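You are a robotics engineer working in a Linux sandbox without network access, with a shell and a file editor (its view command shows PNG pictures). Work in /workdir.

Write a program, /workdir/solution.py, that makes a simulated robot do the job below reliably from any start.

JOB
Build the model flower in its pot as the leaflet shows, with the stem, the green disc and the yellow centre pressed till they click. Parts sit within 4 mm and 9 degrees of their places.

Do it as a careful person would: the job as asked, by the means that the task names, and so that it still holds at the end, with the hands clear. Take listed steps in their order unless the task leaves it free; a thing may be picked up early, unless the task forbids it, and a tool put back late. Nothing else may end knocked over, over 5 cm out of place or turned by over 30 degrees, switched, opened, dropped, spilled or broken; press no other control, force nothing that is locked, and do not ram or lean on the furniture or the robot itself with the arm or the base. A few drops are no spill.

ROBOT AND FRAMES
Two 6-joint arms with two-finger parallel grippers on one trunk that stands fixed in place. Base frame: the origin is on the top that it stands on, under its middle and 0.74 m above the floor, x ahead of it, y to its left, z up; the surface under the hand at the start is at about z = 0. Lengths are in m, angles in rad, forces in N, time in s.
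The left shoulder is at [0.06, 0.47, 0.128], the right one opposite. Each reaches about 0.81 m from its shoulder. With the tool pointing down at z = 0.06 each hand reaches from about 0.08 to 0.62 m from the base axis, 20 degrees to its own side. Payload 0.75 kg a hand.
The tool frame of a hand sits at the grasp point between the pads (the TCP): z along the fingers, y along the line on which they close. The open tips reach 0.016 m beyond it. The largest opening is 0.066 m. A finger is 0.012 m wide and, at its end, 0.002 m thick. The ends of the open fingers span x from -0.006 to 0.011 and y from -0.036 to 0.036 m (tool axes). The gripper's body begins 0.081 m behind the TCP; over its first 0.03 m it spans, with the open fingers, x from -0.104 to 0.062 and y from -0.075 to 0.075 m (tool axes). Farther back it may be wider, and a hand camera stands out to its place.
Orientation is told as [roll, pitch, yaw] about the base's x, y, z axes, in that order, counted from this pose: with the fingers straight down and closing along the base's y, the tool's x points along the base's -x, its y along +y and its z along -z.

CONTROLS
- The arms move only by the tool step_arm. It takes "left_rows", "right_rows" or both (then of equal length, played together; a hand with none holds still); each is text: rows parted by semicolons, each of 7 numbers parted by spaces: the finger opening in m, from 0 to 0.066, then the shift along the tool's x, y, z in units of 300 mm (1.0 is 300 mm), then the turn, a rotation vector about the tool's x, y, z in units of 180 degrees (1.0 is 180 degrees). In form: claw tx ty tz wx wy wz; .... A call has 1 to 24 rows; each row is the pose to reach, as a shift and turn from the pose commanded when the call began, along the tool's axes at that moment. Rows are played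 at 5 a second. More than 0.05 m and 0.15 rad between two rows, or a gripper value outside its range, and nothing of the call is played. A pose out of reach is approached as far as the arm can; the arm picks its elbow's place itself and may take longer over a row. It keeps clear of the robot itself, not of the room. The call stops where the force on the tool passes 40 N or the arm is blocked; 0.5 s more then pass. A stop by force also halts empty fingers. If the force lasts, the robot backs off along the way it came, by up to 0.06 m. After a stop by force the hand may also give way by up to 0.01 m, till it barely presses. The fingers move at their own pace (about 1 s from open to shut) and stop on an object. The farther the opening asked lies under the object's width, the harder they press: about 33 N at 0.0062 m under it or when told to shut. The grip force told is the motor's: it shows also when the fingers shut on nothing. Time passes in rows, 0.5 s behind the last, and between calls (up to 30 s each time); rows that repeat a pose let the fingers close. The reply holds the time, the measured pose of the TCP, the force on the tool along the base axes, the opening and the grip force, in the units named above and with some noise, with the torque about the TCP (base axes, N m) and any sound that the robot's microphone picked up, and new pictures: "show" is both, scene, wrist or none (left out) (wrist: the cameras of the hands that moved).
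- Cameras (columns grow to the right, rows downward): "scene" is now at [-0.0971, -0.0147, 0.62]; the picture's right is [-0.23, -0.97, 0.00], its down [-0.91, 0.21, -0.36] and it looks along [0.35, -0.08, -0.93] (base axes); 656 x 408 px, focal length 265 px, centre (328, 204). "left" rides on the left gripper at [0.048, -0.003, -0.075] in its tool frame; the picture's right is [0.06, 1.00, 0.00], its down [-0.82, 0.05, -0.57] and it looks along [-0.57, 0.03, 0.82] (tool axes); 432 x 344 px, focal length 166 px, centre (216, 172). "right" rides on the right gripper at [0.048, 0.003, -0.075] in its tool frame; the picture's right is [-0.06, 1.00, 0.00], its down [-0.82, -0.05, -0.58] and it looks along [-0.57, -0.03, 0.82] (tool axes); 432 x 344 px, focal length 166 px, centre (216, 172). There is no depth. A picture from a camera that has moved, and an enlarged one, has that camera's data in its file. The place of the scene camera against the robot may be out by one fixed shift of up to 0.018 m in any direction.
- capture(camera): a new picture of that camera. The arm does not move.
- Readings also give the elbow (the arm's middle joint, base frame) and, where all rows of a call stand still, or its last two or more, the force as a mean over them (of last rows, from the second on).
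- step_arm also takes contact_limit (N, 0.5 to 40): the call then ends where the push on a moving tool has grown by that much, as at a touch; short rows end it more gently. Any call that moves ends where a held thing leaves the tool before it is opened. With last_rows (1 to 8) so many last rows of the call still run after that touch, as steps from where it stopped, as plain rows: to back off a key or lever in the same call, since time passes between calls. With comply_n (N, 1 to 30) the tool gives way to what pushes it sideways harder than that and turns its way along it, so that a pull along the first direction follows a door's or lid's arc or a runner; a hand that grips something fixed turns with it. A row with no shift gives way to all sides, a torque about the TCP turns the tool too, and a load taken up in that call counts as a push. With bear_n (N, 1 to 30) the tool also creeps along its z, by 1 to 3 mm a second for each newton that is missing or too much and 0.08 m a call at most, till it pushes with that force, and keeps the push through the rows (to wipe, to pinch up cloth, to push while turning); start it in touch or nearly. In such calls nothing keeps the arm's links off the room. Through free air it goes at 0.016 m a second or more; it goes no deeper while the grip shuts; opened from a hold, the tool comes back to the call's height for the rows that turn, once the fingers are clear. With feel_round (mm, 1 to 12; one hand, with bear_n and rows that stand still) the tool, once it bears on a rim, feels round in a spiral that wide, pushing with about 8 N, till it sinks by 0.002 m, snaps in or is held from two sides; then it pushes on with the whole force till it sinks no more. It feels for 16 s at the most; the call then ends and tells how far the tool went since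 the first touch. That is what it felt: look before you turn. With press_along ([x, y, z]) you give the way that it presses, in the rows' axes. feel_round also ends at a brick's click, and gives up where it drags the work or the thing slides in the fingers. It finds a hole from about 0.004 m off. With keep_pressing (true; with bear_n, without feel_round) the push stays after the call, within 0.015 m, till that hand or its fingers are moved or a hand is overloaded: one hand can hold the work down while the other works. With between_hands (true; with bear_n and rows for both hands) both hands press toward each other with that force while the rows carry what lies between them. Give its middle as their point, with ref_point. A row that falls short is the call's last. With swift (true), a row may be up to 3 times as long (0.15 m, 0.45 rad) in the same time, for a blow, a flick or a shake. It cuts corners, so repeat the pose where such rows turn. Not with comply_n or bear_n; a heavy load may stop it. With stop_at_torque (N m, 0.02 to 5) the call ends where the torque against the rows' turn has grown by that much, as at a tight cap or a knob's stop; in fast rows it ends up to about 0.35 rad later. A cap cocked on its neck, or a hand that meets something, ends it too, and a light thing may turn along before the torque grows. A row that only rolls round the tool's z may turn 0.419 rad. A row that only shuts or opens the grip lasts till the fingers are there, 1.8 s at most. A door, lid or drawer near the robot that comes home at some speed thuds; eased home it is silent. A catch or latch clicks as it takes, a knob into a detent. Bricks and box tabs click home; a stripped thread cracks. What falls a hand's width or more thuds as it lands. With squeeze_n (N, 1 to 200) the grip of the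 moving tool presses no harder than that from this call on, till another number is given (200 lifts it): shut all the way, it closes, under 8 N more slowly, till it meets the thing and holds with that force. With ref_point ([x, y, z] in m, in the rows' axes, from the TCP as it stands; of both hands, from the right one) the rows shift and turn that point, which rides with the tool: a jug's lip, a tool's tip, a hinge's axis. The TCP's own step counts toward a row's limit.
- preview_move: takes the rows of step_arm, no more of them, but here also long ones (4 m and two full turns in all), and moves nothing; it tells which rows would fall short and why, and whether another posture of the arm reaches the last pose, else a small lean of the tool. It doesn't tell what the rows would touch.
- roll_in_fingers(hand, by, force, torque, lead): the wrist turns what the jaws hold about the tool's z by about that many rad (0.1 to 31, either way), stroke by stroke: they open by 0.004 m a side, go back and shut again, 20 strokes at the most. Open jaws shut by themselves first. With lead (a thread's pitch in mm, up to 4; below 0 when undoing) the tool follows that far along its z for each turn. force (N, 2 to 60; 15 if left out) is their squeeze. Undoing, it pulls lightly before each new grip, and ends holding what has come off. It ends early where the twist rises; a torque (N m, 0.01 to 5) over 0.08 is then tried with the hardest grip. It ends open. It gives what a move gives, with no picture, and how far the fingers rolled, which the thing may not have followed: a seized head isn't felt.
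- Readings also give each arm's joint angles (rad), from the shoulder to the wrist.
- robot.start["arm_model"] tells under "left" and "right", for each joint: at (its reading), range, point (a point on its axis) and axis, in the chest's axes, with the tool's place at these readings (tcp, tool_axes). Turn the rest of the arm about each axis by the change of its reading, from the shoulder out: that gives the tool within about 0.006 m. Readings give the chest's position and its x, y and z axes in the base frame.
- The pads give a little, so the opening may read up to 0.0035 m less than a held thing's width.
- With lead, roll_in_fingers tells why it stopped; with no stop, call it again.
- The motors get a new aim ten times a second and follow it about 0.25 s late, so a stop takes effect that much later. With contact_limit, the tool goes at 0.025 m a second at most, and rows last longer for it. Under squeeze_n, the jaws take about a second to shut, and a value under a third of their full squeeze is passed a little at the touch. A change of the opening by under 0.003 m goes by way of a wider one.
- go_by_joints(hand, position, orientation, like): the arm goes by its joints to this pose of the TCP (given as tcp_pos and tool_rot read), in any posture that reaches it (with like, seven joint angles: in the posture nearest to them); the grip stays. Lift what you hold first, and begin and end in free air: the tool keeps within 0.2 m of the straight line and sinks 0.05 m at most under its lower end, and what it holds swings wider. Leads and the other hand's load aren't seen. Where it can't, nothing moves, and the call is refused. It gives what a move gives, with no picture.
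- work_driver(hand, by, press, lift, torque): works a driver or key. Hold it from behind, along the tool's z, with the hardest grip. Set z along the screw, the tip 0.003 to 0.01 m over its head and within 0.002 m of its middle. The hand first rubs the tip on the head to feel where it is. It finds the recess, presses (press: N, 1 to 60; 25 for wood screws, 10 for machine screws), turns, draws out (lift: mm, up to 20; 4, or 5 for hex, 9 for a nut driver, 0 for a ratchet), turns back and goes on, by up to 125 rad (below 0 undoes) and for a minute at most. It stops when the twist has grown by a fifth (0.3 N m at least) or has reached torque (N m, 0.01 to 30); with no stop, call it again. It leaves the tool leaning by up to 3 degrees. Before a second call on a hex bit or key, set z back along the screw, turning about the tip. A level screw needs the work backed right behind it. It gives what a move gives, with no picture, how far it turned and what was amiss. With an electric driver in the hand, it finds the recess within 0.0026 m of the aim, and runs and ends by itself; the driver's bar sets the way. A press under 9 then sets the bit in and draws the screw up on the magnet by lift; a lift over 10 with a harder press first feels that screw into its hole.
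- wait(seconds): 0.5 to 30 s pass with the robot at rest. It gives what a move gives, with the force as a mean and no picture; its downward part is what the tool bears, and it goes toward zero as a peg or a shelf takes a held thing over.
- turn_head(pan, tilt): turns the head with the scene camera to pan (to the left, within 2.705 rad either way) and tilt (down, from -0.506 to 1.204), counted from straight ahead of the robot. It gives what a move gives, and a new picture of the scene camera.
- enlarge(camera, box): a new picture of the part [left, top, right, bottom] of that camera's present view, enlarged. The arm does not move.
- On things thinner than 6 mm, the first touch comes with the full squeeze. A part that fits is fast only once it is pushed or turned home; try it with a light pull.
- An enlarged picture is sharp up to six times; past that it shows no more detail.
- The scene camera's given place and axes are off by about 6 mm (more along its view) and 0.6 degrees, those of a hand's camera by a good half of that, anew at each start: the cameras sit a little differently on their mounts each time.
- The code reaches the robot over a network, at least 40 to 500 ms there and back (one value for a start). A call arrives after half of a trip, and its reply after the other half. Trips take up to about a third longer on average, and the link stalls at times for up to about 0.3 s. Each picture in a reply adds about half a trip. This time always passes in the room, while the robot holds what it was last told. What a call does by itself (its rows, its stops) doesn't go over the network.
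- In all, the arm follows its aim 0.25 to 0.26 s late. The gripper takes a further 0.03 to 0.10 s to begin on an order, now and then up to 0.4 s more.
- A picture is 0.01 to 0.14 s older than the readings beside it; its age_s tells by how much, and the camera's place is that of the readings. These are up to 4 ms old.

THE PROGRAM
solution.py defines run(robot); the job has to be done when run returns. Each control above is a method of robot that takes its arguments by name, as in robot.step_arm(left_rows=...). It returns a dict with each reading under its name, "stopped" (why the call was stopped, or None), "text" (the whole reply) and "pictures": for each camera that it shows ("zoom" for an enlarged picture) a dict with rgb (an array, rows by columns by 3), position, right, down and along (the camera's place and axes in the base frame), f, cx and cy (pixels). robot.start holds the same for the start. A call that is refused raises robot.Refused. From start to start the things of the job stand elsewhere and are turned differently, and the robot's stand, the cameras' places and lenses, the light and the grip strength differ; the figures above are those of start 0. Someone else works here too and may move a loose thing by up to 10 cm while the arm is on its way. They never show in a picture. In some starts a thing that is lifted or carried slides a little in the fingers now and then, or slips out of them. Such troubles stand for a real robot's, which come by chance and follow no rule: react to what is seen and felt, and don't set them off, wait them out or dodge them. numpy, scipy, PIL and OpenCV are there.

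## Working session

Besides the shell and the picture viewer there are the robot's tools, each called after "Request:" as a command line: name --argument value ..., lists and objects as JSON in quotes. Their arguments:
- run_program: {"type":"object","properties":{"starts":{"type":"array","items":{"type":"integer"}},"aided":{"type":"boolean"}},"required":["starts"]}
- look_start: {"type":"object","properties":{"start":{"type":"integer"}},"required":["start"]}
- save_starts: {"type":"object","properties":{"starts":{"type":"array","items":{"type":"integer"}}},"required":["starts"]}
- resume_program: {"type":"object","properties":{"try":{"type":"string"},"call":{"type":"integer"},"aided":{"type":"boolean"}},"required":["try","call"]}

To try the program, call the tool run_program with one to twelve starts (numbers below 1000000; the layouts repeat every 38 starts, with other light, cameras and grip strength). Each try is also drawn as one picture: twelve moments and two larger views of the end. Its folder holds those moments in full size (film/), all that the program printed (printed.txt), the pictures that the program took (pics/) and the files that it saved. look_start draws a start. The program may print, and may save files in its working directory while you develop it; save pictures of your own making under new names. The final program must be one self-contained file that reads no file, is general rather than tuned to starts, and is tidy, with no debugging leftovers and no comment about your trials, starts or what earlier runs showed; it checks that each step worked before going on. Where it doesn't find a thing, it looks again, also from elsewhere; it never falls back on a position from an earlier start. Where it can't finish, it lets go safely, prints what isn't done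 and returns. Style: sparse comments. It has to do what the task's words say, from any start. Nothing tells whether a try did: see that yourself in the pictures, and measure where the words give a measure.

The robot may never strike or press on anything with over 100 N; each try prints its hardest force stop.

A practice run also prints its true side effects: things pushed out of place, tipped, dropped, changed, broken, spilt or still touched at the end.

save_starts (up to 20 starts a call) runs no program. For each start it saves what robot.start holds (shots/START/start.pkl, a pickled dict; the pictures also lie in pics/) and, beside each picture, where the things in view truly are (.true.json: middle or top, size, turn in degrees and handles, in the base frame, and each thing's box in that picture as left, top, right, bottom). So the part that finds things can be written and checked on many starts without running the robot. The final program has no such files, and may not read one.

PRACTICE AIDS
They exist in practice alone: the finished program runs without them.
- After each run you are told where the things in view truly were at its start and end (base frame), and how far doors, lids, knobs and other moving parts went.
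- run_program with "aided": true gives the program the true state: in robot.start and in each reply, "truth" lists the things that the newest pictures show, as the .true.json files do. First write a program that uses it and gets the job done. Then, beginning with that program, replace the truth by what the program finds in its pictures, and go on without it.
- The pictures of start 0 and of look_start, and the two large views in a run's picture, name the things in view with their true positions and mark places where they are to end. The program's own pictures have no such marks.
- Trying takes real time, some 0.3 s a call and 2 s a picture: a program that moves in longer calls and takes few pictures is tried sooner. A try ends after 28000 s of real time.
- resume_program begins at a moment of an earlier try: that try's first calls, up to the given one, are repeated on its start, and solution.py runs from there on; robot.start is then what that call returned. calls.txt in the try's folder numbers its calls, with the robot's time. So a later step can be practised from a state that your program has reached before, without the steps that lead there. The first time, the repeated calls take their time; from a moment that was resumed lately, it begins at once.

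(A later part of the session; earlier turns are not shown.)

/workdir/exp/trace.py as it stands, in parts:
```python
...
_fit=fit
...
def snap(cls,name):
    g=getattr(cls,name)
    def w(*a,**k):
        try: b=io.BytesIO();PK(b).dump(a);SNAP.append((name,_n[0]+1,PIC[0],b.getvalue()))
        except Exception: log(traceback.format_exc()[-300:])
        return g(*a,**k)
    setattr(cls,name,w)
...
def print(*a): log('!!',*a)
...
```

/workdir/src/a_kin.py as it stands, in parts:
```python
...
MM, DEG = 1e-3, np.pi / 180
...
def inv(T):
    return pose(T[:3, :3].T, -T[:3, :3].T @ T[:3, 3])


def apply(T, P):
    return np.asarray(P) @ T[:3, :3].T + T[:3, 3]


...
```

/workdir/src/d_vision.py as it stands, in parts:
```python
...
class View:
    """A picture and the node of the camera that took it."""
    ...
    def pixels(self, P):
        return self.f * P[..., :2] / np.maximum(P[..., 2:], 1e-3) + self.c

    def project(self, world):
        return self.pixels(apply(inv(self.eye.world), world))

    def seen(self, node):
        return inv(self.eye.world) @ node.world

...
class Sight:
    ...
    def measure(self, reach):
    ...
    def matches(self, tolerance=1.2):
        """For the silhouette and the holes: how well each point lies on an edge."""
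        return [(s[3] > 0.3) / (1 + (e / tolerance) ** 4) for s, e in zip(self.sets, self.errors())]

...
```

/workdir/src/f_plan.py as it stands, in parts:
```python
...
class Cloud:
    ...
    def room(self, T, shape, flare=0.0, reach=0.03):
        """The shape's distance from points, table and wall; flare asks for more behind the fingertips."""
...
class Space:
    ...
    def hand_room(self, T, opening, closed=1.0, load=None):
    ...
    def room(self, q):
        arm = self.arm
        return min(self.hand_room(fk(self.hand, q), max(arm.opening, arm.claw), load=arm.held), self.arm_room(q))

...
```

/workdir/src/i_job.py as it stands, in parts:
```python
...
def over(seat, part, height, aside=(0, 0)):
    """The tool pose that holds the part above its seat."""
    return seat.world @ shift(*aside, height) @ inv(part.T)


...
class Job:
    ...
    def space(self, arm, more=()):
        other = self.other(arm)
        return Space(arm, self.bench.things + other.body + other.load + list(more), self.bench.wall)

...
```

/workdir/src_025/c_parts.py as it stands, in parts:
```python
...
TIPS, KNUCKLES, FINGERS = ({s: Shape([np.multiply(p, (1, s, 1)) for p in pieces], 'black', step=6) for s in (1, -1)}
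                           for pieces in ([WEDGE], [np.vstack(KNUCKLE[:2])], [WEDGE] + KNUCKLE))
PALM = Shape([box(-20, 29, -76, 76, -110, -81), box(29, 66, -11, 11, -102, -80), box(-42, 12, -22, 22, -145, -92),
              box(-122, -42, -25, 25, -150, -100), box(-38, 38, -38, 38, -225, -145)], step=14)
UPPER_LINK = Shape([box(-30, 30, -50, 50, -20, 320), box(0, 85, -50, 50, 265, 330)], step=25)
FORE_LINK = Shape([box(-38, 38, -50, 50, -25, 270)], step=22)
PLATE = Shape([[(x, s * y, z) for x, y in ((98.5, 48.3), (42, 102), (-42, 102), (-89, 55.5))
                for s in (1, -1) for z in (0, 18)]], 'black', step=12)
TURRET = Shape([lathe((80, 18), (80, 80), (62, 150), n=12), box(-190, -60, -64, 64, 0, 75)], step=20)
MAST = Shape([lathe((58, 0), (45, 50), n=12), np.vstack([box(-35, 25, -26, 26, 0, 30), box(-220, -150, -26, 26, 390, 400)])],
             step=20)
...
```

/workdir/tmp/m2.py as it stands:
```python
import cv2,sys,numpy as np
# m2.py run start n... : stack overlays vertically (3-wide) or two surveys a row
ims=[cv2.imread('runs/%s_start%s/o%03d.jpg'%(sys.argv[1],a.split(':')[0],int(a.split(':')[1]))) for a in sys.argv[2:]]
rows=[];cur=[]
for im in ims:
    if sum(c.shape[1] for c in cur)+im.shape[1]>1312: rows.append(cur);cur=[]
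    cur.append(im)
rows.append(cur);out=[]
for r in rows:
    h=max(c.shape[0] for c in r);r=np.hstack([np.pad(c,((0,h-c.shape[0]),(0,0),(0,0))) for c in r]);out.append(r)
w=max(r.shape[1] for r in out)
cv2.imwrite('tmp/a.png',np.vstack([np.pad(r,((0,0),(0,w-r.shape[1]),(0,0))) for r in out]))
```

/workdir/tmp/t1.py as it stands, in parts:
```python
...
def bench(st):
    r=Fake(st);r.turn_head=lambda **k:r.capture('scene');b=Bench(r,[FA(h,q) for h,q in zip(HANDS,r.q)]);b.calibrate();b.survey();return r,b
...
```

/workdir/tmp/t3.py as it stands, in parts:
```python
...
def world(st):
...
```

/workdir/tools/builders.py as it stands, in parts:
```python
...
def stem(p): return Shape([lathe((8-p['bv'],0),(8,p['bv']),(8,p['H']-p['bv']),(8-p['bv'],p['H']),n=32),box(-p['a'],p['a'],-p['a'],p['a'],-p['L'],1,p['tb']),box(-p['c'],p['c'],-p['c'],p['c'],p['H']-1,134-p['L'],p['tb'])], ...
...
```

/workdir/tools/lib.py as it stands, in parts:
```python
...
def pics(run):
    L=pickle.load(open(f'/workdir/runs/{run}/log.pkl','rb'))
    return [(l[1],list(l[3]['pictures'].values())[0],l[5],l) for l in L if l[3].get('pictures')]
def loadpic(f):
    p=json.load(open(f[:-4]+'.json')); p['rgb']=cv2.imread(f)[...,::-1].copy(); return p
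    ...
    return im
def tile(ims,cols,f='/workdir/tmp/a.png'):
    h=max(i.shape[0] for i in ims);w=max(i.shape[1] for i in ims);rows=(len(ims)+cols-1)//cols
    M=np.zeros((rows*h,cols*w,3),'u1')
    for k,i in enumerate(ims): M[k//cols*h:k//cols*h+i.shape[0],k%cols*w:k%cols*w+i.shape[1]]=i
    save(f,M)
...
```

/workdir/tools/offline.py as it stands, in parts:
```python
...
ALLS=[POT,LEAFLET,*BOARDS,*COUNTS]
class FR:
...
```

```bash
cd /workdir && cat tools/lib.py | head -30; cat > tools/snap.py <<'EOF'
exec(open('/workdir/tools/offline.py').read())
import io
SHAPES=ALLS+[PALM,UPPER_LINK,FORE_LINK,PLATE,TURRET,MAST,FINGERS[1],FINGERS[-1]]
class PR(FR):
    def __init__(s,run,st):
        FR.__init__(s,st);s.F=sorted(glob.glob('/workdir/runs/%s_start%d/pics/*.png'%(run,st)),key=lambda f:int(os.path.basename(f).split('_')[0]))[3:];s.i=0
    def nxt(s,k): s.i+=1;return {'pictures':{k:loadpic(s.F[s.i-1])}}
    def turn_head(s,**k): return s.nxt('scene')
    def capture(s,camera): return s.nxt(camera)
    def enlarge(s,camera,box): return s.nxt('zoom')
_R=[None]
def _ss(s,d):
    s.__dict__.update(d)
    if d.get('index') is not None: s.rgb=np.asarray(loadpic(_R[0].F[d['index']])['rgb'],np.float32)
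View.__setstate__=_ss
@functools.cache
def snaps(run,st): return pickle.load(open('/workdir/runs/%s_start%d/snap.pkl'%(run,st),'rb')),PR(run,st)
def load(run,st,n,k=0):
    S,r=snaps(run,st);name,_,i,data=[s for s in S if s[1]==n][k];r.i=i;_R[0]=r
    class U(pickle.Unpickler):
        def persistent_load(s,p): return r if p=='robot' else SHAPES[p] if isinstance(p,int) else globals()[p]
    return name,U(io.BytesIO(data)).load()
LAST=[[]];_fit=fit
def fit(sights,*a,**k): LAST[0]=sights;return _fit(sights,*a,**k)
def overlay(S=None,text='',at=None,k=1,size=(432,344),plain=False):
    S=S or LAST[0];A=[]
    for s in S: s.measure(3)
    for v in {id(s.view):s.view for s in S}.values():
        c=np.array([v.w,v.h])/2 if at is None else v.project(at);o=np.array(size)/2-k*c
        im=cv2.warpAffine(np.clip(255*(v.rgb/255)**.7,0,255).astype('u1'),np.array([[k,0,o[0]],[0,k,o[1]]],float),size,flags=cv2.INTER_CUBIC)
        for si in S:
            if si.view is v and not plain:
                for (P,n,e,c),m in zip(si.sets,si.matches()):
                    for a,b in zip(np.clip(v.pixels(apply(v.seen(si.node),P))*k+o,-9,3000),m):
                        cv2.circle(im,tuple(np.round(a*16).astype(int).tolist()),12,(0,60,255) if b>0.5 else (255,0,0),-1,cv2.LINE_AA,4)
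        cv2.putText(im,text,(3,14),0,0.45,(255,255,0),1);A.append(im)
    return A
def show(rows): 
    rows=[np.hstack(r) for r in rows];w=max(r.shape[1] for r in rows)
    cv2.imwrite('/workdir/tmp/a.png',np.vstack([np.pad(r,((0,0),(0,w-r.shape[1]),(0,0))) for r in rows])[...,::-1])
def ps(T): return '%s %s'%((T[:3,3]*1e3).round(1),Rotation.from_matrix(T[:3,:3]).as_euler('xyz',degrees=True).round(1))
def replay(run,st,n,k=0):
    name,a=load(run,st,n,k)
    try: r=getattr(a[0],name)(*a[1:])
    except Trouble as e: r='TROUBLE %s'%e
    return name,a,r
EOF
cat > tmp/u1.py <<'EOF'
exec(open('tools/snap.py').read())
rows=[]
for st,n in ((3,31),(3,32),(3,44),(3,46),(3,58),(3,59)):
    name,a,r=replay('026',st,n);j,arm,seat=a[:3]
    print(n,name,ps(inv(seat.world)@arm.held.world),'in hand',ps(inv(arm.hold.T)@inv(arm.held.T)),'pot',ps(j.bench.pot.T),'q',arm.q.round(2))
    rows.append([overlay(None,str(n),seat.world[:3,3],4,(324,260))[0],overlay(None,str(n),seat.world[:3,3],4,(324,260),True)[0]])
show([rows[i]+rows[i+1] for i in range(0,len(rows),2)])
EOF
rm -f tmp/a.png; python3 tmp/u1.py
```

```text
import glob,pickle,json,sys,time,os
for _f in sorted(glob.glob('/workdir/src/*.py')): exec(compile(open(_f).read(),_f,'exec'))
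np.set_printoptions(precision=3,suppress=True,linewidth=170)
def pics(run):
    L=pickle.load(open(f'/workdir/runs/{run}/log.pkl','rb'))
    return [(l[1],list(l[3]['pictures'].values())[0],l[5],l) for l in L if l[3].get('pictures')]
def loadpic(f):
    p=json.load(open(f[:-4]+'.json')); p['rgb']=cv2.imread(f)[...,::-1].copy(); return p
def save(f,im): cv2.imwrite(f,im[...,::-1])
def draw(view,sights,s=2,text=''):
    im=cv2.resize(np.clip(view.rgb,0,255).astype('u1'),None,fx=s,fy=s,interpolation=cv2.INTER_CUBIC)
    for si in sights:
        if si.view is not view: continue
        for (P,n,e,c),m in zip(si.sets,si.matches()):
            uv=view.pixels(apply(view.seen(si.node),P))
            for a,b in zip(uv,m):
                cv2.circle(im,tuple(np.round(((a+0.5)*s-0.5)*16).astype(int)),int(7*s),(0,60,255) if b>0.5 else (255,0,0),-1,cv2.LINE_AA,4)
    if text:
        cv2.putText(im,text,(3,14),0,0.45,(0,0,0),3);cv2.putText(im,text,(3,14),0,0.45,(255,255,0),1)
    return im
def tile(ims,cols,f='/workdir/tmp/a.png'):
    h=max(i.shape[0] for i in ims);w=max(i.shape[1] for i in ims);rows=(len(ims)+cols-1)//cols
    M=np.zeros((rows*h,cols*w,3),'u1')
    for k,i in enumerate(ims): M[k//cols*h:k//cols*h+i.shape[0],k%cols*w:k%cols*w+i.shape[1]]=i
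    save(f,M)
def fit_shape(build,p,sig,sights,free,iters=8,reg=None,reach=(6,4)):
    """Bundle: shape params p (dict name->value; sig name->prior sd) and the nodes in free."""
    names=[n for n in sig]; p0=dict(p); prior={n:n.T.copy() for n in free}; nodes=list(free)
    for it in range(iters):
        sh=build(p)
31 watch [-0.8 -0.2 17.5] [-0.4 -0.2  0.1] in hand [ 0.7  0.  -1.6] [-0.1  1.2  0. ] pot [312.7 -19.8   0.2] [0.1 0.  6.2] q [-1.14  0.72  0.84  0.39  1.45  1.88]
32 watch [-1.1  0.  15. ] [-0.5  4.1  0.4] in hand [-0.5  0.1 -1.2] [0.2 5.4 0. ] pot [312.7 -19.8   0.1] [ 0.1 -0.   5.9] q [-1.14  0.73  0.83  0.39  1.45  1.88]
44 watch [-0.2 -0.6 19.3] [-0.7  0.2  0.5] in hand [ 0.4  0.  -2. ] [0.1 9.8 0.1] pot [311.7 -21.1   0.1] [0.1 0.  4.7] q [-1.18  0.69  0.94  0.54  1.36  1.8 ]
46 watch [ 0.4  0.2 17.3] [ 0.2 -0.2  0. ] in hand [ 0.5 -0.  -2. ] [-0.1  9.6  0.1] pot [311.7 -21.2   0.1] [0.1 0.  4. ] q [-1.19  0.69  0.94  0.54  1.36  1.82]
58 watch [-0.3  0.2 21.8] [-0.2 -0.8 -0.3] in hand [ 0.9 -0.9  2.9] [ 0.8 -0.9 -0.5] pot [312.3 -22.2   0.5] [0.2 0.1 4.3] q [-1.13  0.73  0.81  0.39  1.44 -1.22]
59 watch [-4.   0.7 14.9] [-0.4  6.   0.5] in hand [ 1.8 -0.9  2.7] [ 0.5 -6.5 -0.3] pot [312.3 -22.4   0.4] [0.1 0.2 3.9] q [-1.12  0.74  0.82  0.37  1.44 -1.23]
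```

View /workdir/tmp/a.png

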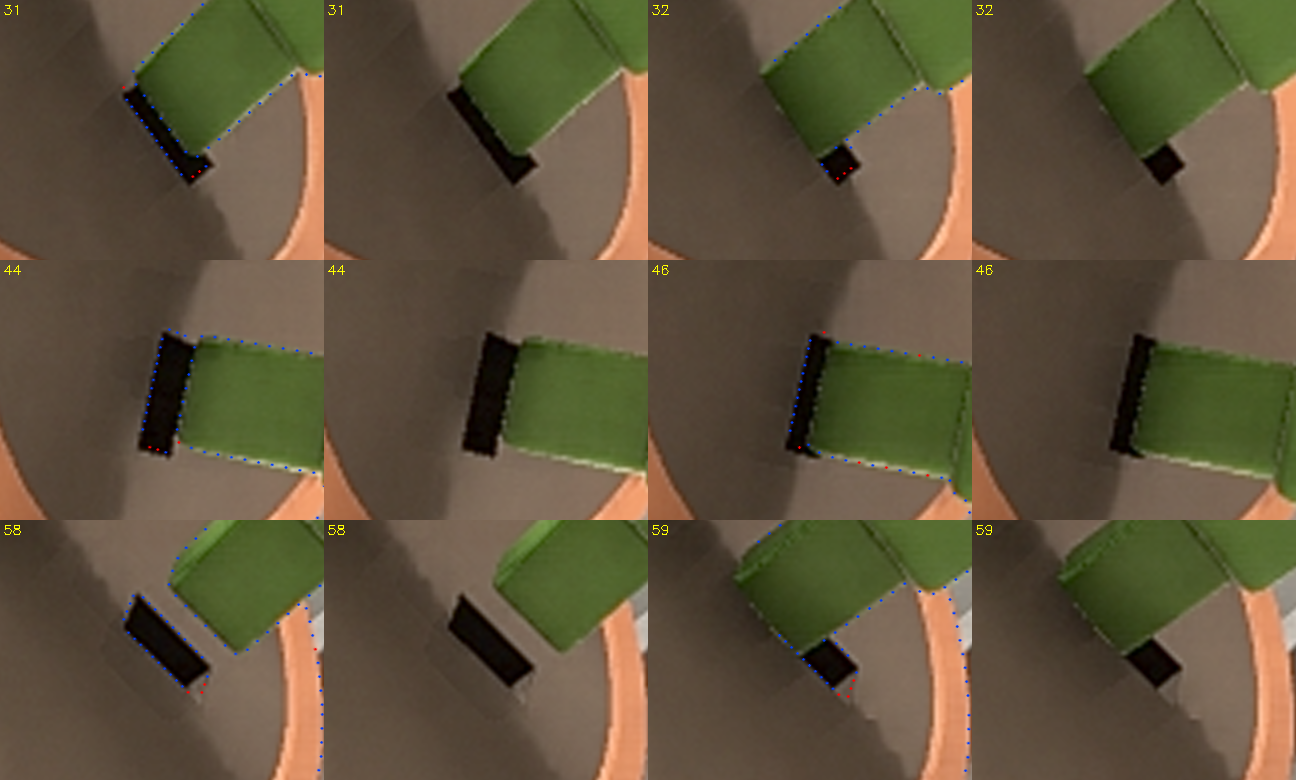

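```bash
cd /workdir && cat src/h_holds.py; sed -n 98,124p src/f_plan.py; grep -n "Q_LOW" src/a_kin.py | head -3
```

```text
# ---------------------------------------------------------------- ways to hold the parts

NEVER = np.inf
STANDOFF, HOVER, LIFT = 0.06, 0.024, 0.03


@dataclasses.dataclass(eq=False)
class Hold:
    """A hand on a part: the tool's pose in the part's frame, and how ill that suits putting the part in."""
    hand: str
    T: np.ndarray
    zone: str
    width: float
    cost: float


def pinch(point, closing, down, lean, depth):
    """Both tool poses that lean from down and reach depth (mm) past the point (mm) with their lowest corner."""
    approach = rot(closing * lean * DEG) @ down
    angle = max(abs(lean) * DEG, 1e-3)
    inset = min(depth / 2 / np.sin(angle), 5)
    back = depth / np.cos(angle) - inset * np.tan(angle)
    for y in (closing, -closing):
        R = np.c_[np.cross(y, approach), y, approach]
        on_tool = TIP + np.array([np.sign(R[:, 0] @ down) * (5 - inset), 0, -back]) * MM
        yield pose(R, np.multiply(point, MM) - R @ on_tool)


def holds(zone, width, point, depth, ways, leans, cost=lambda lean, T: NEVER):
    return [Hold(hand, T, zone, width * MM, cost(lean, T)) for hand in HANDS for closing, down in ways
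            for lean in leans for T in pinch(point, closing, down, lean, depth)]


def all_round(down, step=30):
    return [(rot(EZ * a * DEG) @ EY, rot(EZ * a * DEG) @ down) for a in range(0, 360, step)]


def blade_holds(width, thick, point, slope, cost):
    along, _, normal = rot(-EY * slope * DEG).T
    flat = [(normal, rot(normal * a * DEG) @ -along) for a in range(-120, 121, 30)]
    return (holds('blade', width, point, 3.3, [(EY, -normal)], range(-45, 46, 15), lambda lean, T: cost)
            + holds('blade', width, point, 3.3, [(EY, normal)], range(-40, 41, 20))
            + holds('blade', thick, point, 4, flat, [0])
            + [hold for d in (-16, 11) for hold in
               holds('blade', 0.88 * width, point + d * along, 3.3, [(EY, -normal), (EY, normal)], (-30, 0, 30))])


HOLDS = {
    STEM: holds('middle', 15.8, (0, 0, 60), 9, all_round(-EX), (-45, -30, 0),
                lambda lean, T: (lean + 45) / 45 + 2 * (T[2, 0] < 0))
    + holds('foot', 15.8, (0, 0, 14), 9, all_round(-EX), (0, 30)),
    LEAF: holds('root', 10, (-2.5, 0, 10), 5, [(EY, -EZ)], (-60, -45, -30, -15, -6, 0, 6, 12, 20), lambda lean, T: 0)
    + holds('root', 10, (0, 0, 8), 4, [(EY, EX)], (-15, 0, 15))
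    + holds('root', 6, (0, 0, -9), 5, [(EY, EZ)], range(-60, 61, 20)) + blade_holds(33.8, 3.5, (34.9, 0, 38), 38, 4),
    DISC: holds('peg', 9, (0, 0, 5), 4.2, all_round(-EZ), (10, 25, 40), lambda lean, T: lean / 50)
    + holds('rim', 58, (0, 0, -5), 7, all_round(-EZ), (20, 50), lambda lean, T: 1.5)
    + holds('hub', 19.5, (0, 0, -24), 5, all_round(EZ, 45), (20, 60)),
    PETAL: holds('root', 9.4, (2, 0, 2), 3.6, [(EY, -EZ)], range(-50, 11, 10), lambda lean, T: abs(lean + 15) / 70)
    + holds('root', 9.4, (-0.5, 0, 2), 3.6, [(EY, -EZ)], (20, 28, 36, 45), lambda lean, T: lean / 45)
    + holds('root', 4.6, (0, 0, -6), 4, [(EY, EZ)], range(-40, 41, 20)) + blade_holds(26.4, 3, (40, 0, 8.3), 11, 8),
    CENTRE: holds('rim', 46, (0, 0, 12), 5.5, all_round(-EZ), (10, 25, 40), lambda lean, T: lean / 50)
    + holds('hub', 21.9, (0, 0, 2), 3.3, all_round(EZ, 45), (10, 40))
    + holds('hub', 22, (0, 0, 11), 2, [(EZ, down) for _, down in all_round(EX)], [0]),
}


def askew(hold, angle):
    """The hold leant sideways, for a part that lies awkwardly."""
    pivot = TIP - (3 * MM + hold.width / 2 * abs(np.sin(angle))) * EZ
    T = hold.T @ pose(p=TIP - 3 * MM * EZ) @ turn(EX, angle) @ pose(p=-pivot)
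    return dataclasses.replace(hold, T=T, width=hold.width * np.cos(angle) + 6 * MM * abs(np.sin(angle)))


def freeing(hold):
    """The opening that lets go of a part."""
    return min(hold.width + (0.004 if hold.width < 0.0095 else 0.012), FULL_OPEN)


def shortfall(T, width):
    """How far the fingertips of a tool at T reach below a part's shoulder, and so keep it from its seat."""
    return max(0, *(-lowest(T @ shift(y=s * width / 2), TIPS[s]) for s in (1, -1)))


def strain(q):
    return 0.4 * abs(q[3]) + 0.1 * abs(q[5]) + ramp(q[4], 0.6, 0.25) + ramp(q[2], 0.95, 0.6) + ramp(abs(q[5]), 2.7, 3)


def risk(room):
    return NEVER if room < -1.5 * MM else max(4 - room / MM, 0) ** 2 / 9


def gripper(T, opening):
    return [Node(T, shape=PALM)] + [Node(T @ shift(y=s * opening / 2), shape=FINGERS[s]) for s in (1, -1)]


Step = collections.namedtuple('Step', 'kind hold where')


class Planner:
    """Finds the cheapest chain of picking, passing, setting down and putting in for one part."""
    PASS, REST, ASKEW, ASIDE = 3.5, 3.0, 4.0, 16.0

    def __init__(self, bench, part, seats, doubts, rng):
        self.bench, self.part, self.shape, self.seats, self.doubts, self.rng = bench, part, part.shape, seats, doubts, rng
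        self.others = [node for node in bench.things if node is not part]
        self.spaces = {arm.hand: Space(arm, self.others, bench.wall) for arm in bench.arms}
        self.finish, self.on_spot = functools.cache(self.finish), functools.cache(self.on_spot)

    def through(self, hold, stops, opening, margin=0.12):
        """The cost of passing tool poses, each with the extra room that it needs."""
        joints, space = [], self.spaces[hold.hand]
        for T, _ in stops:
            joints.append(ik(hold.hand, T, margin))
            if joints[-1] is None or np.abs(joints[-1] - joints[0]).max() > 1:
                return NEVER
        room = 1.0
        for T, extra in stops:
            room = min(room, space.hand_room(T, opening, hold.width) - extra * MM)
            if risk(room) == NEVER:
                return NEVER
        return risk(min(room, space.arm_room(joints[0]) - 0.012)) + max(map(strain, joints))

    def pick(self, hold, at):
        """Cost and opening for taking the part where it lies."""
        T, best = at @ hold.T, (NEVER, None)
        stops = [(T @ shift(z=-back), extra) for back, extra in ((0, 0), (STANDOFF, 7), (0.012, 2), (0.03, 2))]
        stops += [(shift(z=up) @ T, 2) for up in (2.5 * MM, LIFT)]
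        for more, price in ((4, 1.5), (7, 0.6), (15, 0)) if T[2, 2] < -0.4 else ():
            opening = min(hold.width + more * MM, FULL_OPEN)
            cost = price + 6 * T[2, 1] ** 2 + self.through(hold, stops, opening)
            if cost >= best[0]:
                break
            best = cost, opening
        return best

    def insertion(self, hold, at):
        if hold.cost == NEVER or (self.shape is PETAL and shortfall(hold.T, hold.width) > ENTRY[PETAL] - 4.4 * MM):
            return NEVER
        T = at @ shift(z=ENTRY[self.shape] - 6 * MM) @ hold.T
        stops = [(T, -2), (shift(z=HOVER + 6 * MM) @ T, 5), (T @ shift(z=-0.04), 0), (shift(z=0.008) @ T, 0)]
        if hold in HOLDS[self.shape]:
            return hold.cost + self.through(hold, stops, freeing(hold))
        return hold.cost + self.through(hold, [(T, extra - 2) for T, extra in stops], freeing(hold), 0.05)

    def finish(self, hold):
        """Cost and seat for putting the part in with this hold."""
        cost, seat = min(((self.insertion(hold, seat.world) + extra, seat) for seat, extra in self.seats.items()),
                         key=lambda option: option[0])
        if self.shape is DISC and hold in HOLDS[DISC]:
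            # The hidden socket may lie an eighth of a turn further round.
            cost = max(cost, min(self.insertion(hold, s.world @ turn(EZ, np.pi / 4)) for s in self.seats))
        return cost + self.doubt('insert', hold), seat

    def doubt(self, kind, hold):
        return sum(2.5 / (1 + (gap(hold.T, bad.hold.T)[1] / 0.3) ** 2) for bad in self.doubts
                   if (bad.kind, bad.hold.hand, bad.hold.zone) == (kind, hold.hand, hold.zone))

    def spots(self):
        """Poses in which the part would lie flat and free, the roomiest first."""
        P = Cloud(self.others + [node for arm in self.bench.arms for node in arm.base], self.bench.wall).P
        found = []
        for x, y, yaw in self.rng.uniform((0.06, -0.42, 0), (self.bench.wall - 0.2, 0.42, 2 * np.pi), (1500, 3)):
            T = resting(self.shape, turn(EZ, yaw) @ RESTS[self.shape][0], np.array([x, y, 0]))
            near = P[(np.abs(P[:, 0] - x) < 0.12) & (np.abs(P[:, 1] - y) < 0.12)]
            R = rot(EZ * yaw)[:2, :2]
            own = apply(T, self.shape.points)[:, :2] @ R
            flat = near[:, :2] @ R
            away = np.maximum(own.min(0) - flat, flat - own.max(0)).max(1)
            free = away[near[:, 2] > 6.5 * MM].min(initial=0.05)
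            if free > 0.012:
                found.append((-min(free, 0.035), len(found), shift(z=near[away < 0.005, 2].max(initial=0)) @ T))
        return [T for _, _, T in sorted(found)[:300]]

    def on_spot(self, hold, index):
        return self.pick(hold, self.spots[index])[0]

    def rest(self, first, second):
        """Cost and pose for setting the part down so that it can be taken with the second hold."""
        best, tried = (NEVER, None), 0
        for index, T in enumerate(self.spots):
            if all(ik(h.hand, T @ h.T, 0.1) is not None for h in (first, second)):
                cost = self.on_spot(second, index) + 0.5 * self.on_spot(first, index)
                best = min(best, (cost, T), key=lambda option: option[0])
                tried += 1 if cost == NEVER else 5
                if tried > 60:
                    break
        return best

    def meeting(self, first, second):
        """Cost and pose of the part for passing it from the first hold to the second."""
        giver = np.vstack([apply(node.T, node.shape.dots) for node in gripper(first.T, freeing(first))])
        room = min(node.shape.distance(apply(inv(node.T), giver)).min()
                   for back in (0, 0.03) for node in gripper(second.T @ shift(z=-back), second.width + 0.015))
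        best, found = (NEVER, None), 0
        if room < 6 * MM:
            return best
        across = unit(sum(-SIDE[h.hand] * h.T[:3, 2] for h in (first, second)))
        facing = Rotation.align_vectors([EY], [across])[0].as_matrix()
        for _ in range(120):
            R = rot(self.rng.normal(0, 0.3, 3)) @ rot(EY * self.rng.uniform(0, 2 * np.pi)) @ facing
            T = pose(R, self.rng.uniform((0.1, -0.22, 0.1), (0.42, 0.22, 0.38)))
            if all(ik(h.hand, T @ h.T, 0.15) is not None for h in (first, second)):
                cost = 3 * T[2, 3] + risk(self.spaces['left'].things.room(T, self.shape) - 0.025) + 0.5 * sum(
                    self.through(h, [(T @ h.T @ shift(z=-back), 24) for back in (0, STANDOFF)], FULL_OPEN, 0.15)
                    for h in (first, second))
                best = min(best, (cost + risk(room - 8 * MM), T), key=lambda option: option[0])
                found += cost < NEVER
                if found > 5:
                    break
        return best

    def changes(self, hold):
        """The holds that can follow on this one, and how."""
        def from_above(h):
            return (RESTS[self.shape][0] @ h.T)[2, 2] < -0.4

        for other in HOLDS[self.shape]:
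            if from_above(hold) and from_above(other):
                yield self.REST, 'rest', other
            if other.hand != hold.hand and other.zone != hold.zone and other.T[:3, 2] @ hold.T[:3, 2] < 0.35:
                yield self.PASS, 'pass', other

    def plan(self, held=None):
        """The steps from where the part lies, or from the hold that has it, to its seat."""
        queue, order, done, budget = [], itertools.count(), set(), 250

        def offer(cost, ahead, *entry):
            if cost + ahead < NEVER:
                heapq.heappush(queue, (cost + ahead, next(order), cost, *entry))

        def offer_picks(cost, ways):
            for way in ways:
                price, opening = self.pick(way, self.part.world)
                offer(cost + price + self.doubt('pick', way), 0, 'reached', way, [Step('pick', way, opening)], None)

        def ahead_of(hold):
            return min(self.finish(hold)[0], self.REST + 4)

        if held:
            offer(0, 0, 'reached', held, [], None)
        else:
            offer_picks(0, HOLDS[self.shape])
            for k in (1, 2, 3):
                offer(self.ASKEW + k, 3, 'askew', None, [], 15 * k * DEG)
        while queue:
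            _, _, cost, kind, hold, steps, before = heapq.heappop(queue)
            if kind == 'finished':
                return steps
            if kind == 'askew':
                offer_picks(cost, [askew(way, s * before) for way in HOLDS[self.shape] for s in (1, -1)])
            elif kind == 'spread':
                for price, change, other in self.changes(hold):
                    offer(cost + price + self.doubt(change, other), 1.5 + ahead_of(other), change, other, steps, hold)
            elif kind == 'reached' and hold not in done:
                done.add(hold)
                price, seat = self.finish(hold)
                offer(cost + price, 0, 'finished', hold, steps + [Step('insert', hold, seat)], None)
                offer(cost + self.ASIDE, 0, 'finished', hold, steps + [Step('aside', hold, None)], None)
                offer(cost, self.REST + 1.5, 'spread', hold, steps, None)
            elif hold not in done and budget > 0:
                price, where = (self.rest if kind == 'rest' else self.meeting)(before, hold)
                offer(cost + price, ahead_of(hold), 'reached', hold, steps + [Step(kind, hold, where)], None)
                budget -= 1
        raise Trouble('no way found to take up the %s' % NAMES[self.shape])
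            via = np.clip(via, Q_LOW + 0.1, Q_HIGH - 0.1)
            if free(via):
                out, on = clear(a, via), clear(via, b)
                if out and on:
                    return first + [via] + last
                firsts += [first + [via]] * out
                lasts += [[via] + last] * on
        if wanted > 0.015:
            return self.route(goal, rng, wanted / 2)
        raise Trouble('no free way for the %s arm' % self.hand)

    def lookouts(self, marks, blockers, elevation, distances, avoid, whim):
        """Joint angles, best first, from which the hand's camera sees the marks across the directions to avoid."""
        arm, focus = self.arm, marks.mean(0)
        options = []
        for a, rise, distance in itertools.product(np.arange(0, 360, 20) * DEG, (0, -10, 12, 25), distances):
            e = (elevation + rise) * DEG
            out = np.array([np.cos(a) * np.cos(e), np.sin(a) * np.cos(e), np.sin(e)])
            right = np.array([-np.sin(a), np.cos(a), 0])
            C = pose(np.c_[right, np.cross(right, out), -out], focus + distance * out)
            cost = (12 * hidden(C[:3, 3], marks, blockers, MM).mean() + sum(3 * (out @ d) ** 2 for d in avoid)
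                    + abs(rise) / 15 + 10 * distance + whim())
            for roll, dip in itertools.product((0, 50, -50, 100, -100, 180), (24, -5)):
                q = ik(self.hand, C @ turn(EZ, roll * DEG) @ turn(EX, -dip * DEG) @ inv(arm.eye.T), 0.08)
                if q is not None:
                    options.append((cost + 0.4 * norm(q - arm.q), q))
        return (q for _, q in sorted(options, key=lambda o: o[0]) if self.room(q) > 0.022)
96:Q_LOW = np.array([-3.054, -1.815, 0.035, -3.054, 0.15, -3.054])
133:    return q if np.all(q > Q_LOW + margin) and np.all(q < Q_HIGH - margin) else None
```

```bash
cd /workdir && cat > tmp/u2.py <<'EOF'
exec(open('tools/snap.py').read())
for st,n in ((3,31),(3,44),(3,46),(3,58),(3,66),(3,78)):
    name,a,r=replay('026',st,n);j,arm,seat=a[:3];sp=j.space(arm)
    print(n,[ (h,round(sp.with_base.room(over(seat,arm.held,h*MM),PALM)*1e3,1),round(sp.hand_room(over(seat,arm.held,h*MM),arm.opening)*1e3,1)) for h in (17,15,12,8,4,0)],'q',arm.q.round(2))
EOF
python3 tmp/u2.py; python3 tools/lg.py 026 2 100 800 | cut -c1-700
```

```text
31 [(17, np.float64(13.3), np.float64(7.9)), (15, np.float64(11.5), np.float64(6.0)), (12, np.float64(9.7), np.float64(4.0)), (8, np.float64(6.3), np.float64(0.4)), (4, np.float64(4.0), np.float64(-2.2)), (0, np.float64(0.5), np.float64(-5.8))] q [-1.14  0.72  0.84  0.39  1.45  1.88]
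44 [(17, np.float64(9.8), np.float64(4.1)), (15, np.float64(8.1), np.float64(2.3)), (12, np.float64(5.6), np.float64(-0.4)), (8, np.float64(2.2), np.float64(-3.9)), (4, np.float64(-1.1), np.float64(-7.5)), (0, np.float64(-4.5), np.float64(-11.1))] q [-1.18  0.69  0.94  0.54  1.36  1.8 ]
46 [(17, np.float64(9.8), np.float64(4.2)), (15, np.float64(8.2), np.float64(2.4)), (12, np.float64(5.6), np.float64(-0.3)), (8, np.float64(2.3), np.float64(-3.9)), (4, np.float64(-1.1), np.float64(-7.5)), (0, np.float64(-4.5), np.float64(-11.1))] q [-1.19  0.69  0.94  0.54  1.36  1.82]
58 [(17, np.float64(7.9), np.float64(2.2)), (15, np.float64(6.1), np.float64(0.3)), (12, np.float64(3.4), np.float64(-2.7)), (8, np.float64(-0.3), np.float64(-6.6)), (4, np.float64(-2.5), np.float64(-9.0)), (0, np.float64(-3.9), np.float64(-10.4))] q [-1.13  0.73  0.81  0.39  1.44 -1.22]
66 [(17, np.float64(5.3), np.float64(-0.6)), (15, np.float64(3.7), np.float64(-2.3)), (12, np.float64(1.3), np.float64(-4.9)), (8, np.float64(-1.9), np.float64(-8.3)), (4, np.float64(-5.1), np.float64(-11.7)), (0, np.float64(-8.3), np.float64(-15.2))] q [-1.2   0.69  0.96  0.62  1.33 -1.34]
78 [(17, np.float64(11.8), np.float64(6.2)), (15, np.float64(10.3), np.float64(4.6)), (12, np.float64(8.3), np.float64(2.5)), (8, np.float64(5.0), np.float64(-1.0)), (4, np.float64(2.5), np.float64(-3.7)), (0, np.float64(-0.5), np.float64(-6.8))] q [ 1.1   0.49  1.25 -0.35  1.16 -2.07]
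heard: snap pe9(0.5,-0.5,0.4) sits#12(0.1,0.1,-2.0;-0,0,-2)T 
120 #13 b1 l12 pot(341,-40;8) pin#14 leaf(432,-301,19;-2,49,-168).86 <pick r:b34:-23- ins r:b34:-23-> aim#18(-0.2,0.2,-0.3).90 g32.4 <ins r:b34:-23-> w#20(2.4,-3.2,39.0) w#21(-0.3,0,17.6) pe5(0.7,-1.5,12.6) w#22(-3.7,-0.9,15.6) pe5(1.9,-0.1,11.0) w#23(-0.1,-0.5,12.3) pe2(1.2,0.4,14.9) w#24(0.4,-0.3,14.1) !! the leaf sticks. 
203 #25 b1 l11 pot(342,-39;10) load#26(-3,0,2;1,10,-0).95 <rest r:b34:-8+ ins r:b34:-8+> load#27(-3,0,2;-0,10,-0).92 
224 #28 b1 l12 pot(342,-39;10) pin#29 leaf(118,-243,14;-1,50,172).81 <pick r:b34:-8+ ins r:b34:-8+> aim#32(0.5,0,0.8).90 g32.5 <ins r:b34:-8+> w#34(-2.1,-2.8,39.7) w#35(-0.2,0.3,19.0) pe5(2.6,0.2,9.1) w#36(-0.4,0,10.6) pe2(-0.1,-2.2,7.6) w#37(0.1,-0.6,7.5)? sits#38(-0.3,-0.2,1.2;-1,3,-1)T 
303 #39 b2 l11 pot(341,-39;7) pin#40 leaf(314,262,19;-46,44,7).92 <pick l:r10:-15+ rest r:b34:-23- ins r:b34:-23-> aim#43(-0.6,0.3,-0.5).89 g10.5 <rest r:b34:-23- ins r:b34:-23-> 
356 #46 b2 l11 pot(341,-39;7) pin#47 leaf(22,89,14;-1,50,-5).84 <pick r:b34:-23- ins r:b34:-23-> aim#51(1.1,-0.5,-0.6).83 g32.6 <ins r:b34:-23-> w#53(0.6,2.0,39.6) w#54(-1.3,-0.8,17.1) w#55(1.0,0.2,18.1) pe5(0.8,-0.9,13.3) pe5(0.5,-0.2,11.4) w#56(-4.5,-0.2,15.2) pe5(0.7,2.4,14.6) w#57(-1.3,-0.4,20.5)? w#58(-1.2,-1.0,17.8) w#59(0.2,-0.3,16.9) pe5(1.6,0.3,16.2) pe5(-0.5,1.1,16.0) pe5(0,-0.2,15.8) w#60(-0.7,0.2,18.7)? pe5(-0.8,1.0,16.0) pe5(-0.4,-0.5,16.2) pe5(-0.3,0.6,16.1) w#61(0.3,-0.6,17.9) pe5(0,-0.4,16.1) pe5(-0.7,-0.9,16.5) pe5(0.7,-0.7,16.1) !! the leaf would not go in. 
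519 #62 b2 l10 pot(341,-38;7) load#63(-2,0,0;0,8,-0).97 <ins r:b34:-30-> w#64(-1.3,1.7,37.3) w#65(-0.4,0.2,18.2)? pe5(-0.4,0,16.3) pe5(0.3,0,16.6) pe5(1.9,1.5,16.6) w#66(-0.9,-0.4,17.9)? pe5(0.3,-0.9,16.3) pe5(-0.3,0.7,16.6) pe5(-0.7,0.2,16.4) w#67(0,0.2,18.3)? pe5(-0.2,-0.9,16.5) pe5(-1.4,1.7,16.6) pe5(1.8,-0.5,16.5) w#68(0.2,0.4,17.8)? pe5(-0.3,-1.3,16.3) pe5(-1.4,-1.0,16.3) pe5(0.7,-0.6,16.1) !! the leaf would not go in. ASIDE load#69(-2,0,-0;0,8,0).96 
643 #70 b2 l11 pot(341,-38;7) pin#71 leaf(136,-299,16;-1,51,152).71 <pick r:b34:-8+ ins r:b34:-8+> aim#74(-0.3,0.3,-0.4).92 g32.4 <ins r:b34:-7+> w#76(-2.7,0.2,43.0) w#77(-0.8,-0.7,15.9) pe5(0.2,-1.1,9.3) w#78(-0.4,-0.8,9.4) pe2(-0.4,-0.5,2.9) w#79(-0.3,-1.1,2.9) sits#80(0,-0.2,0.2;1,4,-0)T 
714 #81 b3 l10 pot(341,-39;8) pin#82 disc(93,-153,29;-0,-0,0).98 <pick r:peg/9:10- ins r:peg/9:10-> aim#86(-0.2,-0.8,-0.4).98 g7.5 #88 socket 0.97 <ins r:peg/9:10+> w#89(-0.2,2.8,36.9) w#90(-0.4,-0.4,15.1) pe5(0.5,0.3,1.3) w#91(0.5,0.2,1.0) heard: snap pe9(-0.2,-0.2,-0.5) sits#92(0.1,-0.1,0.2;-0,0,0)T 
795 #93 b4 l9 pot(342,-39;8)
```

```bash
cd /workdir && cat > tmp/u2.py <<'EOF'
exec(open('tools/snap.py').read())
for st,n,h in ((3,46,15.6),(3,66,17.2),(2,60,16.1),(2,66,16.4),(3,79,9.6),(3,80,4.3),(2,23,12.3),(2,24,14.1),(2,37,7.5),(2,79,2.9)):
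    name,a,r=replay('026',st,n);j,arm,seat=a[:3];sp=j.space(arm);stem=j.bench.built[0]
    T=inv(over(seat,arm.held,h*MM))@stem.world
    print(st,n,'top',apply(T,np.array([0,0,.1192]))*1e3,'axis',T[:3,2],'room',round(sp.with_base.room(over(seat,arm.held,h*MM),PALM)*1e3,1))
EOF
python3 tmp/u2.py; ls runs/026_start3/film
```

```text
3 46 top [-17.663   0.239 -70.478] axis [ 0.544  0.001 -0.839] room 8.7
3 66 top [ 14.642   2.889 -73.456] axis [-0.602  0.006 -0.798] room 5.5
2 60 top [-16.973   1.524 -71.108] axis [ 0.524  0.012 -0.851] room 8.1
2 66 top [-16.902   1.661 -71.128] axis [ 0.528  0.014 -0.849] room 8.1
3 79 top [-24.9    -2.205 -74.712] axis [ 0.411 -0.02  -0.912] room 6.0
3 80 top [-22.8    -1.937 -79.539] axis [ 0.41  -0.017 -0.912] room 2.7
2 23 top [-14.711   2.097 -75.552] axis [ 0.52   0.021 -0.854] room 3.7
2 24 top [-11.15    1.715 -74.502] axis [ 0.563  0.018 -0.826] room 4.6
2 37 top [ 50.989   0.941 -68.293] axis [-0.167  0.005 -0.986] room 11.6
2 79 top [ 52.661  -6.203 -69.396] axis [-0.141 -0.046 -0.989] room 10.1
00_0s.png
01_38s.png
02_94s.png
03_135s.png
04_211s.png
05_323s.png
06_484s.png
07_602s.png
08_704s.png
09_757s.png
10_822s.png
11_873s.png
```

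```bash
cd /workdir && python3 tools/lg.py 026 4 100 260 | cut -c1-420; echo; python3 tools/lg.py 026 6 120 260 | cut -c1-420;python3 tools/lg.py 026 6 600 760 | cut -c1-420; echo; python3 tools/lg.py 026 11 170 230 | cut -c1-300; echo;  python3 tools/lg.py 026 21 200 330 | cut -c1-420; python3 tools/lg.py 026 21 1380 1590 | cut -c1-520
```

```text
104 #13 b1 l12 pot(207,19;89) pin#14 leaf(284,259,19;-1,53,-14).89 <pick l:b34:-68+ ins l:b34:-68+> aim#18(0.3,-0.1,0.5).87 g32.6 <ins l:b34:-68+> w#20(-5.2,-3.6,37.0) w#22(0.9,-0.2,17.7)? w#23(0.9,-0.2,17.7)? !! cannot see the leaf over its place. 
179 #24 b1 l11 pot(208,18;89) <ins l:b34:-68+> w#26(-5.3,-5.1,39.2) w#28(-0.3,0.2,17.7)? w#29(-0.3,0.2,17.7)? !! cannot see the leaf over its place. ASIDE 
257 #31 b1 l12 pot(208,18;89)

pin#13 leaf(350,118,14;-1,49,-147).87 <pick l:r10:-45- rest l:b34:-8- ins l:b34:-8-> aim#16(0,0.6,0).89 g9.4 <rest l:b34:-8- ins l:b34:-8-> 
162 #19 b1 l12 pot(251,6;86) pin#20 leaf(233,108,15;-1,51,29).81 <pick l:b34:-23- ins l:b34:-23-> aim#23(2.2,0.5,-7.7).92 g49.3 !! the left hand cannot get at the leaf. 
189 #24 b1 l12 pot(251,6;86) pin#25 leaf(234,108,14;1,50,30).82 <pick l:b34:-23- ins l:b34:-23-> aim#28(1.0,0,-6.0).89 g49.6 !! the left hand cannot get at the leaf. 
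217 #29 b1 l12 pot(251,6;86) pin#30 leaf(234,108,14;-0,50,30).79 <pick l:b34:-8- ins l:b34:-8-> aim#33(0.3,0.6,-0.7).76 g32.7 <ins l:b34:-8-> w#35(1.3,1.1,41.8) w#36(0.2,-0.2,17.8) pe5(1.3,0.5,9.3) w#37(1.0,0.9,9.4)
pe2(0.5,0.1,1.0) w#96(0,0.2,1.1)? sits#97(0.7,0.3,0.9;-0,7,-0)T 
616 #98 b7 l6 pot(253,6;86) pin#99 petal(353,-202,5;-180,-8,-81).82 <pick r:b23:-161- pass l:r9:20- ins l:r9:20-> aim#103(0.2,0.3,-0.7).83 g38.2 !! the right hand missed the petal. 
657 #104 b7 l6 pot(253,6;86) pin#105 petal(73,240,10;-17,3,22).88 <pick l:r9:-30- ins l:r9:-30-> aim#110(0.3,-0.3,-1.5).87 g8.5 <ins l:r9:-30-> w#112(0.2,1.2,33.3) w#113(-0.2,-0.2,12.1) pe5(-0.6,-0.4,1.5) w#114(-0.3,-0.4,1.7) pe2(0.2,-0.3,2.5) w#115(0.1,-0.2,2.4) sits#116(0.7,-0.1,1.3;-0,7,-0)T 
726 #117 b8 l5 pot(253,6;86) pin#118 petal(161,166,17;0,26,-124).92 <pick l:r9:-20+ ins l:r9:-20+> aim#121(-0.6,-0.2,0.8).92 g9.2 <ins l:r9:-19+>

pin#27 leaf(199,311,12;50,33,-60).81 <pick l:r11:20- ins l:r11:20-> aim#32(-1.4,1.1,1.7).38 g26.1 !! the leaf is not where it was. 
206 #33 b2 l11 pot(341,-33;8) pin#34 leaf(206,310,12;51,34,-65).88 <pick l:r10:-15+ rest r:b34:-23- ins r:b34:-23-> aim#38(0,0.6,0.3).89 g11.1


200 #29 b1 l12 pot(202,-64;25) pin#30 leaf(242,-523,13;0,50,144).84 <pick r:b34:-83- ins r:b34:-83-> aim#33(-1.1,0.2,-0.1).77 g32.7 <ins r:b34:-83-> w#35(-3.0,5.2,41.1) w#36(-0.5,0.5,18.0)? pe5(0.5,0.1,13.4) pe5(0.4,-0.6,12.1) w#38(-2.8,1.5,13.4)? w#39(-2.8,1.5,13.4)? !! cannot see the leaf over its place. !! no free way for the right arm. ASIDE 
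305 #41 b1 l12 pot(202,-63;25) pin#42 leaf(428,-360,13;-32,46,-130).86 <pick r:b34:-68+ ins r:b34:-68+>

1390 #210 b11 l2 pot(203,-63;25) pin#211 petal(379,376,11;-1,18,-132).89 <pick l:r11:-30- ins l:r11:-30-> aim#215(-0.4,-0.1,0.6).85 g9.1 load#216(-1,-2,0;-9,0,2).89 <ins l:r11:-30-> w#217(-2.4,1.7,32.0) w#218(-0.5,1.0,11.2) pe5(-0.3,-0.1,4.8) w#219(-0.3,0.2,4.9) pe2(-0.3,-0.2,5.0) w#220(-0.3,-0.4,4.9) !! the left arm cannot reach. 
1473 #221 b12 l1 pot(202,-63;25) PRESS petal aim#222(16.7,-9.6,-31.1).58/0.60 pu5(-0.5,1.0,-2.1) 
1495 #223 b12 l1 pot(202,-63;25) pin#224 centre(347,-44,-0;-1,-0,-118).96 <pick r:rim/46:40- ins r:rim/46:40-> aim#228(-0.3,-0.6,0.7).86 g45.1 <ins r:rim/46:40-> right hand out of reach, approached as far as the arm can: row 18 (row 18: the arm can' !! the right arm fell short. 
1544 #230 b12 l0 pot(202,-63;25) <ins r:rim/46:40-> w#232(-0.9,2.5,30.9) w#233(0.8,0.2,10.7) pe5(0.8,0.9,2.0) w#234(0.5,0.5,1.9) heard: snap pe9(-0.3,-0.3,0) sits#235(0.1,0.1,0.1;0,-0,-0)T 
1590 #236 b13 l0 pot(202,-63;26) !! The flower is built. real 1445 cpu 250
```

```bash
cd /workdir && rm -f tmp/a.png; python3 tmp/m2.py 026 4:23 21:39 6:23 6:103 11:32; grep -h "out of reach" runs/026_start21/log.txt | cut -c1-260
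```

```text
 1539    >> right hand out of reach, approached as far as the arm can: row 18 (row 18: the arm can't take that pose from this posture; short by 0.015 m and 0.017 rad)
```

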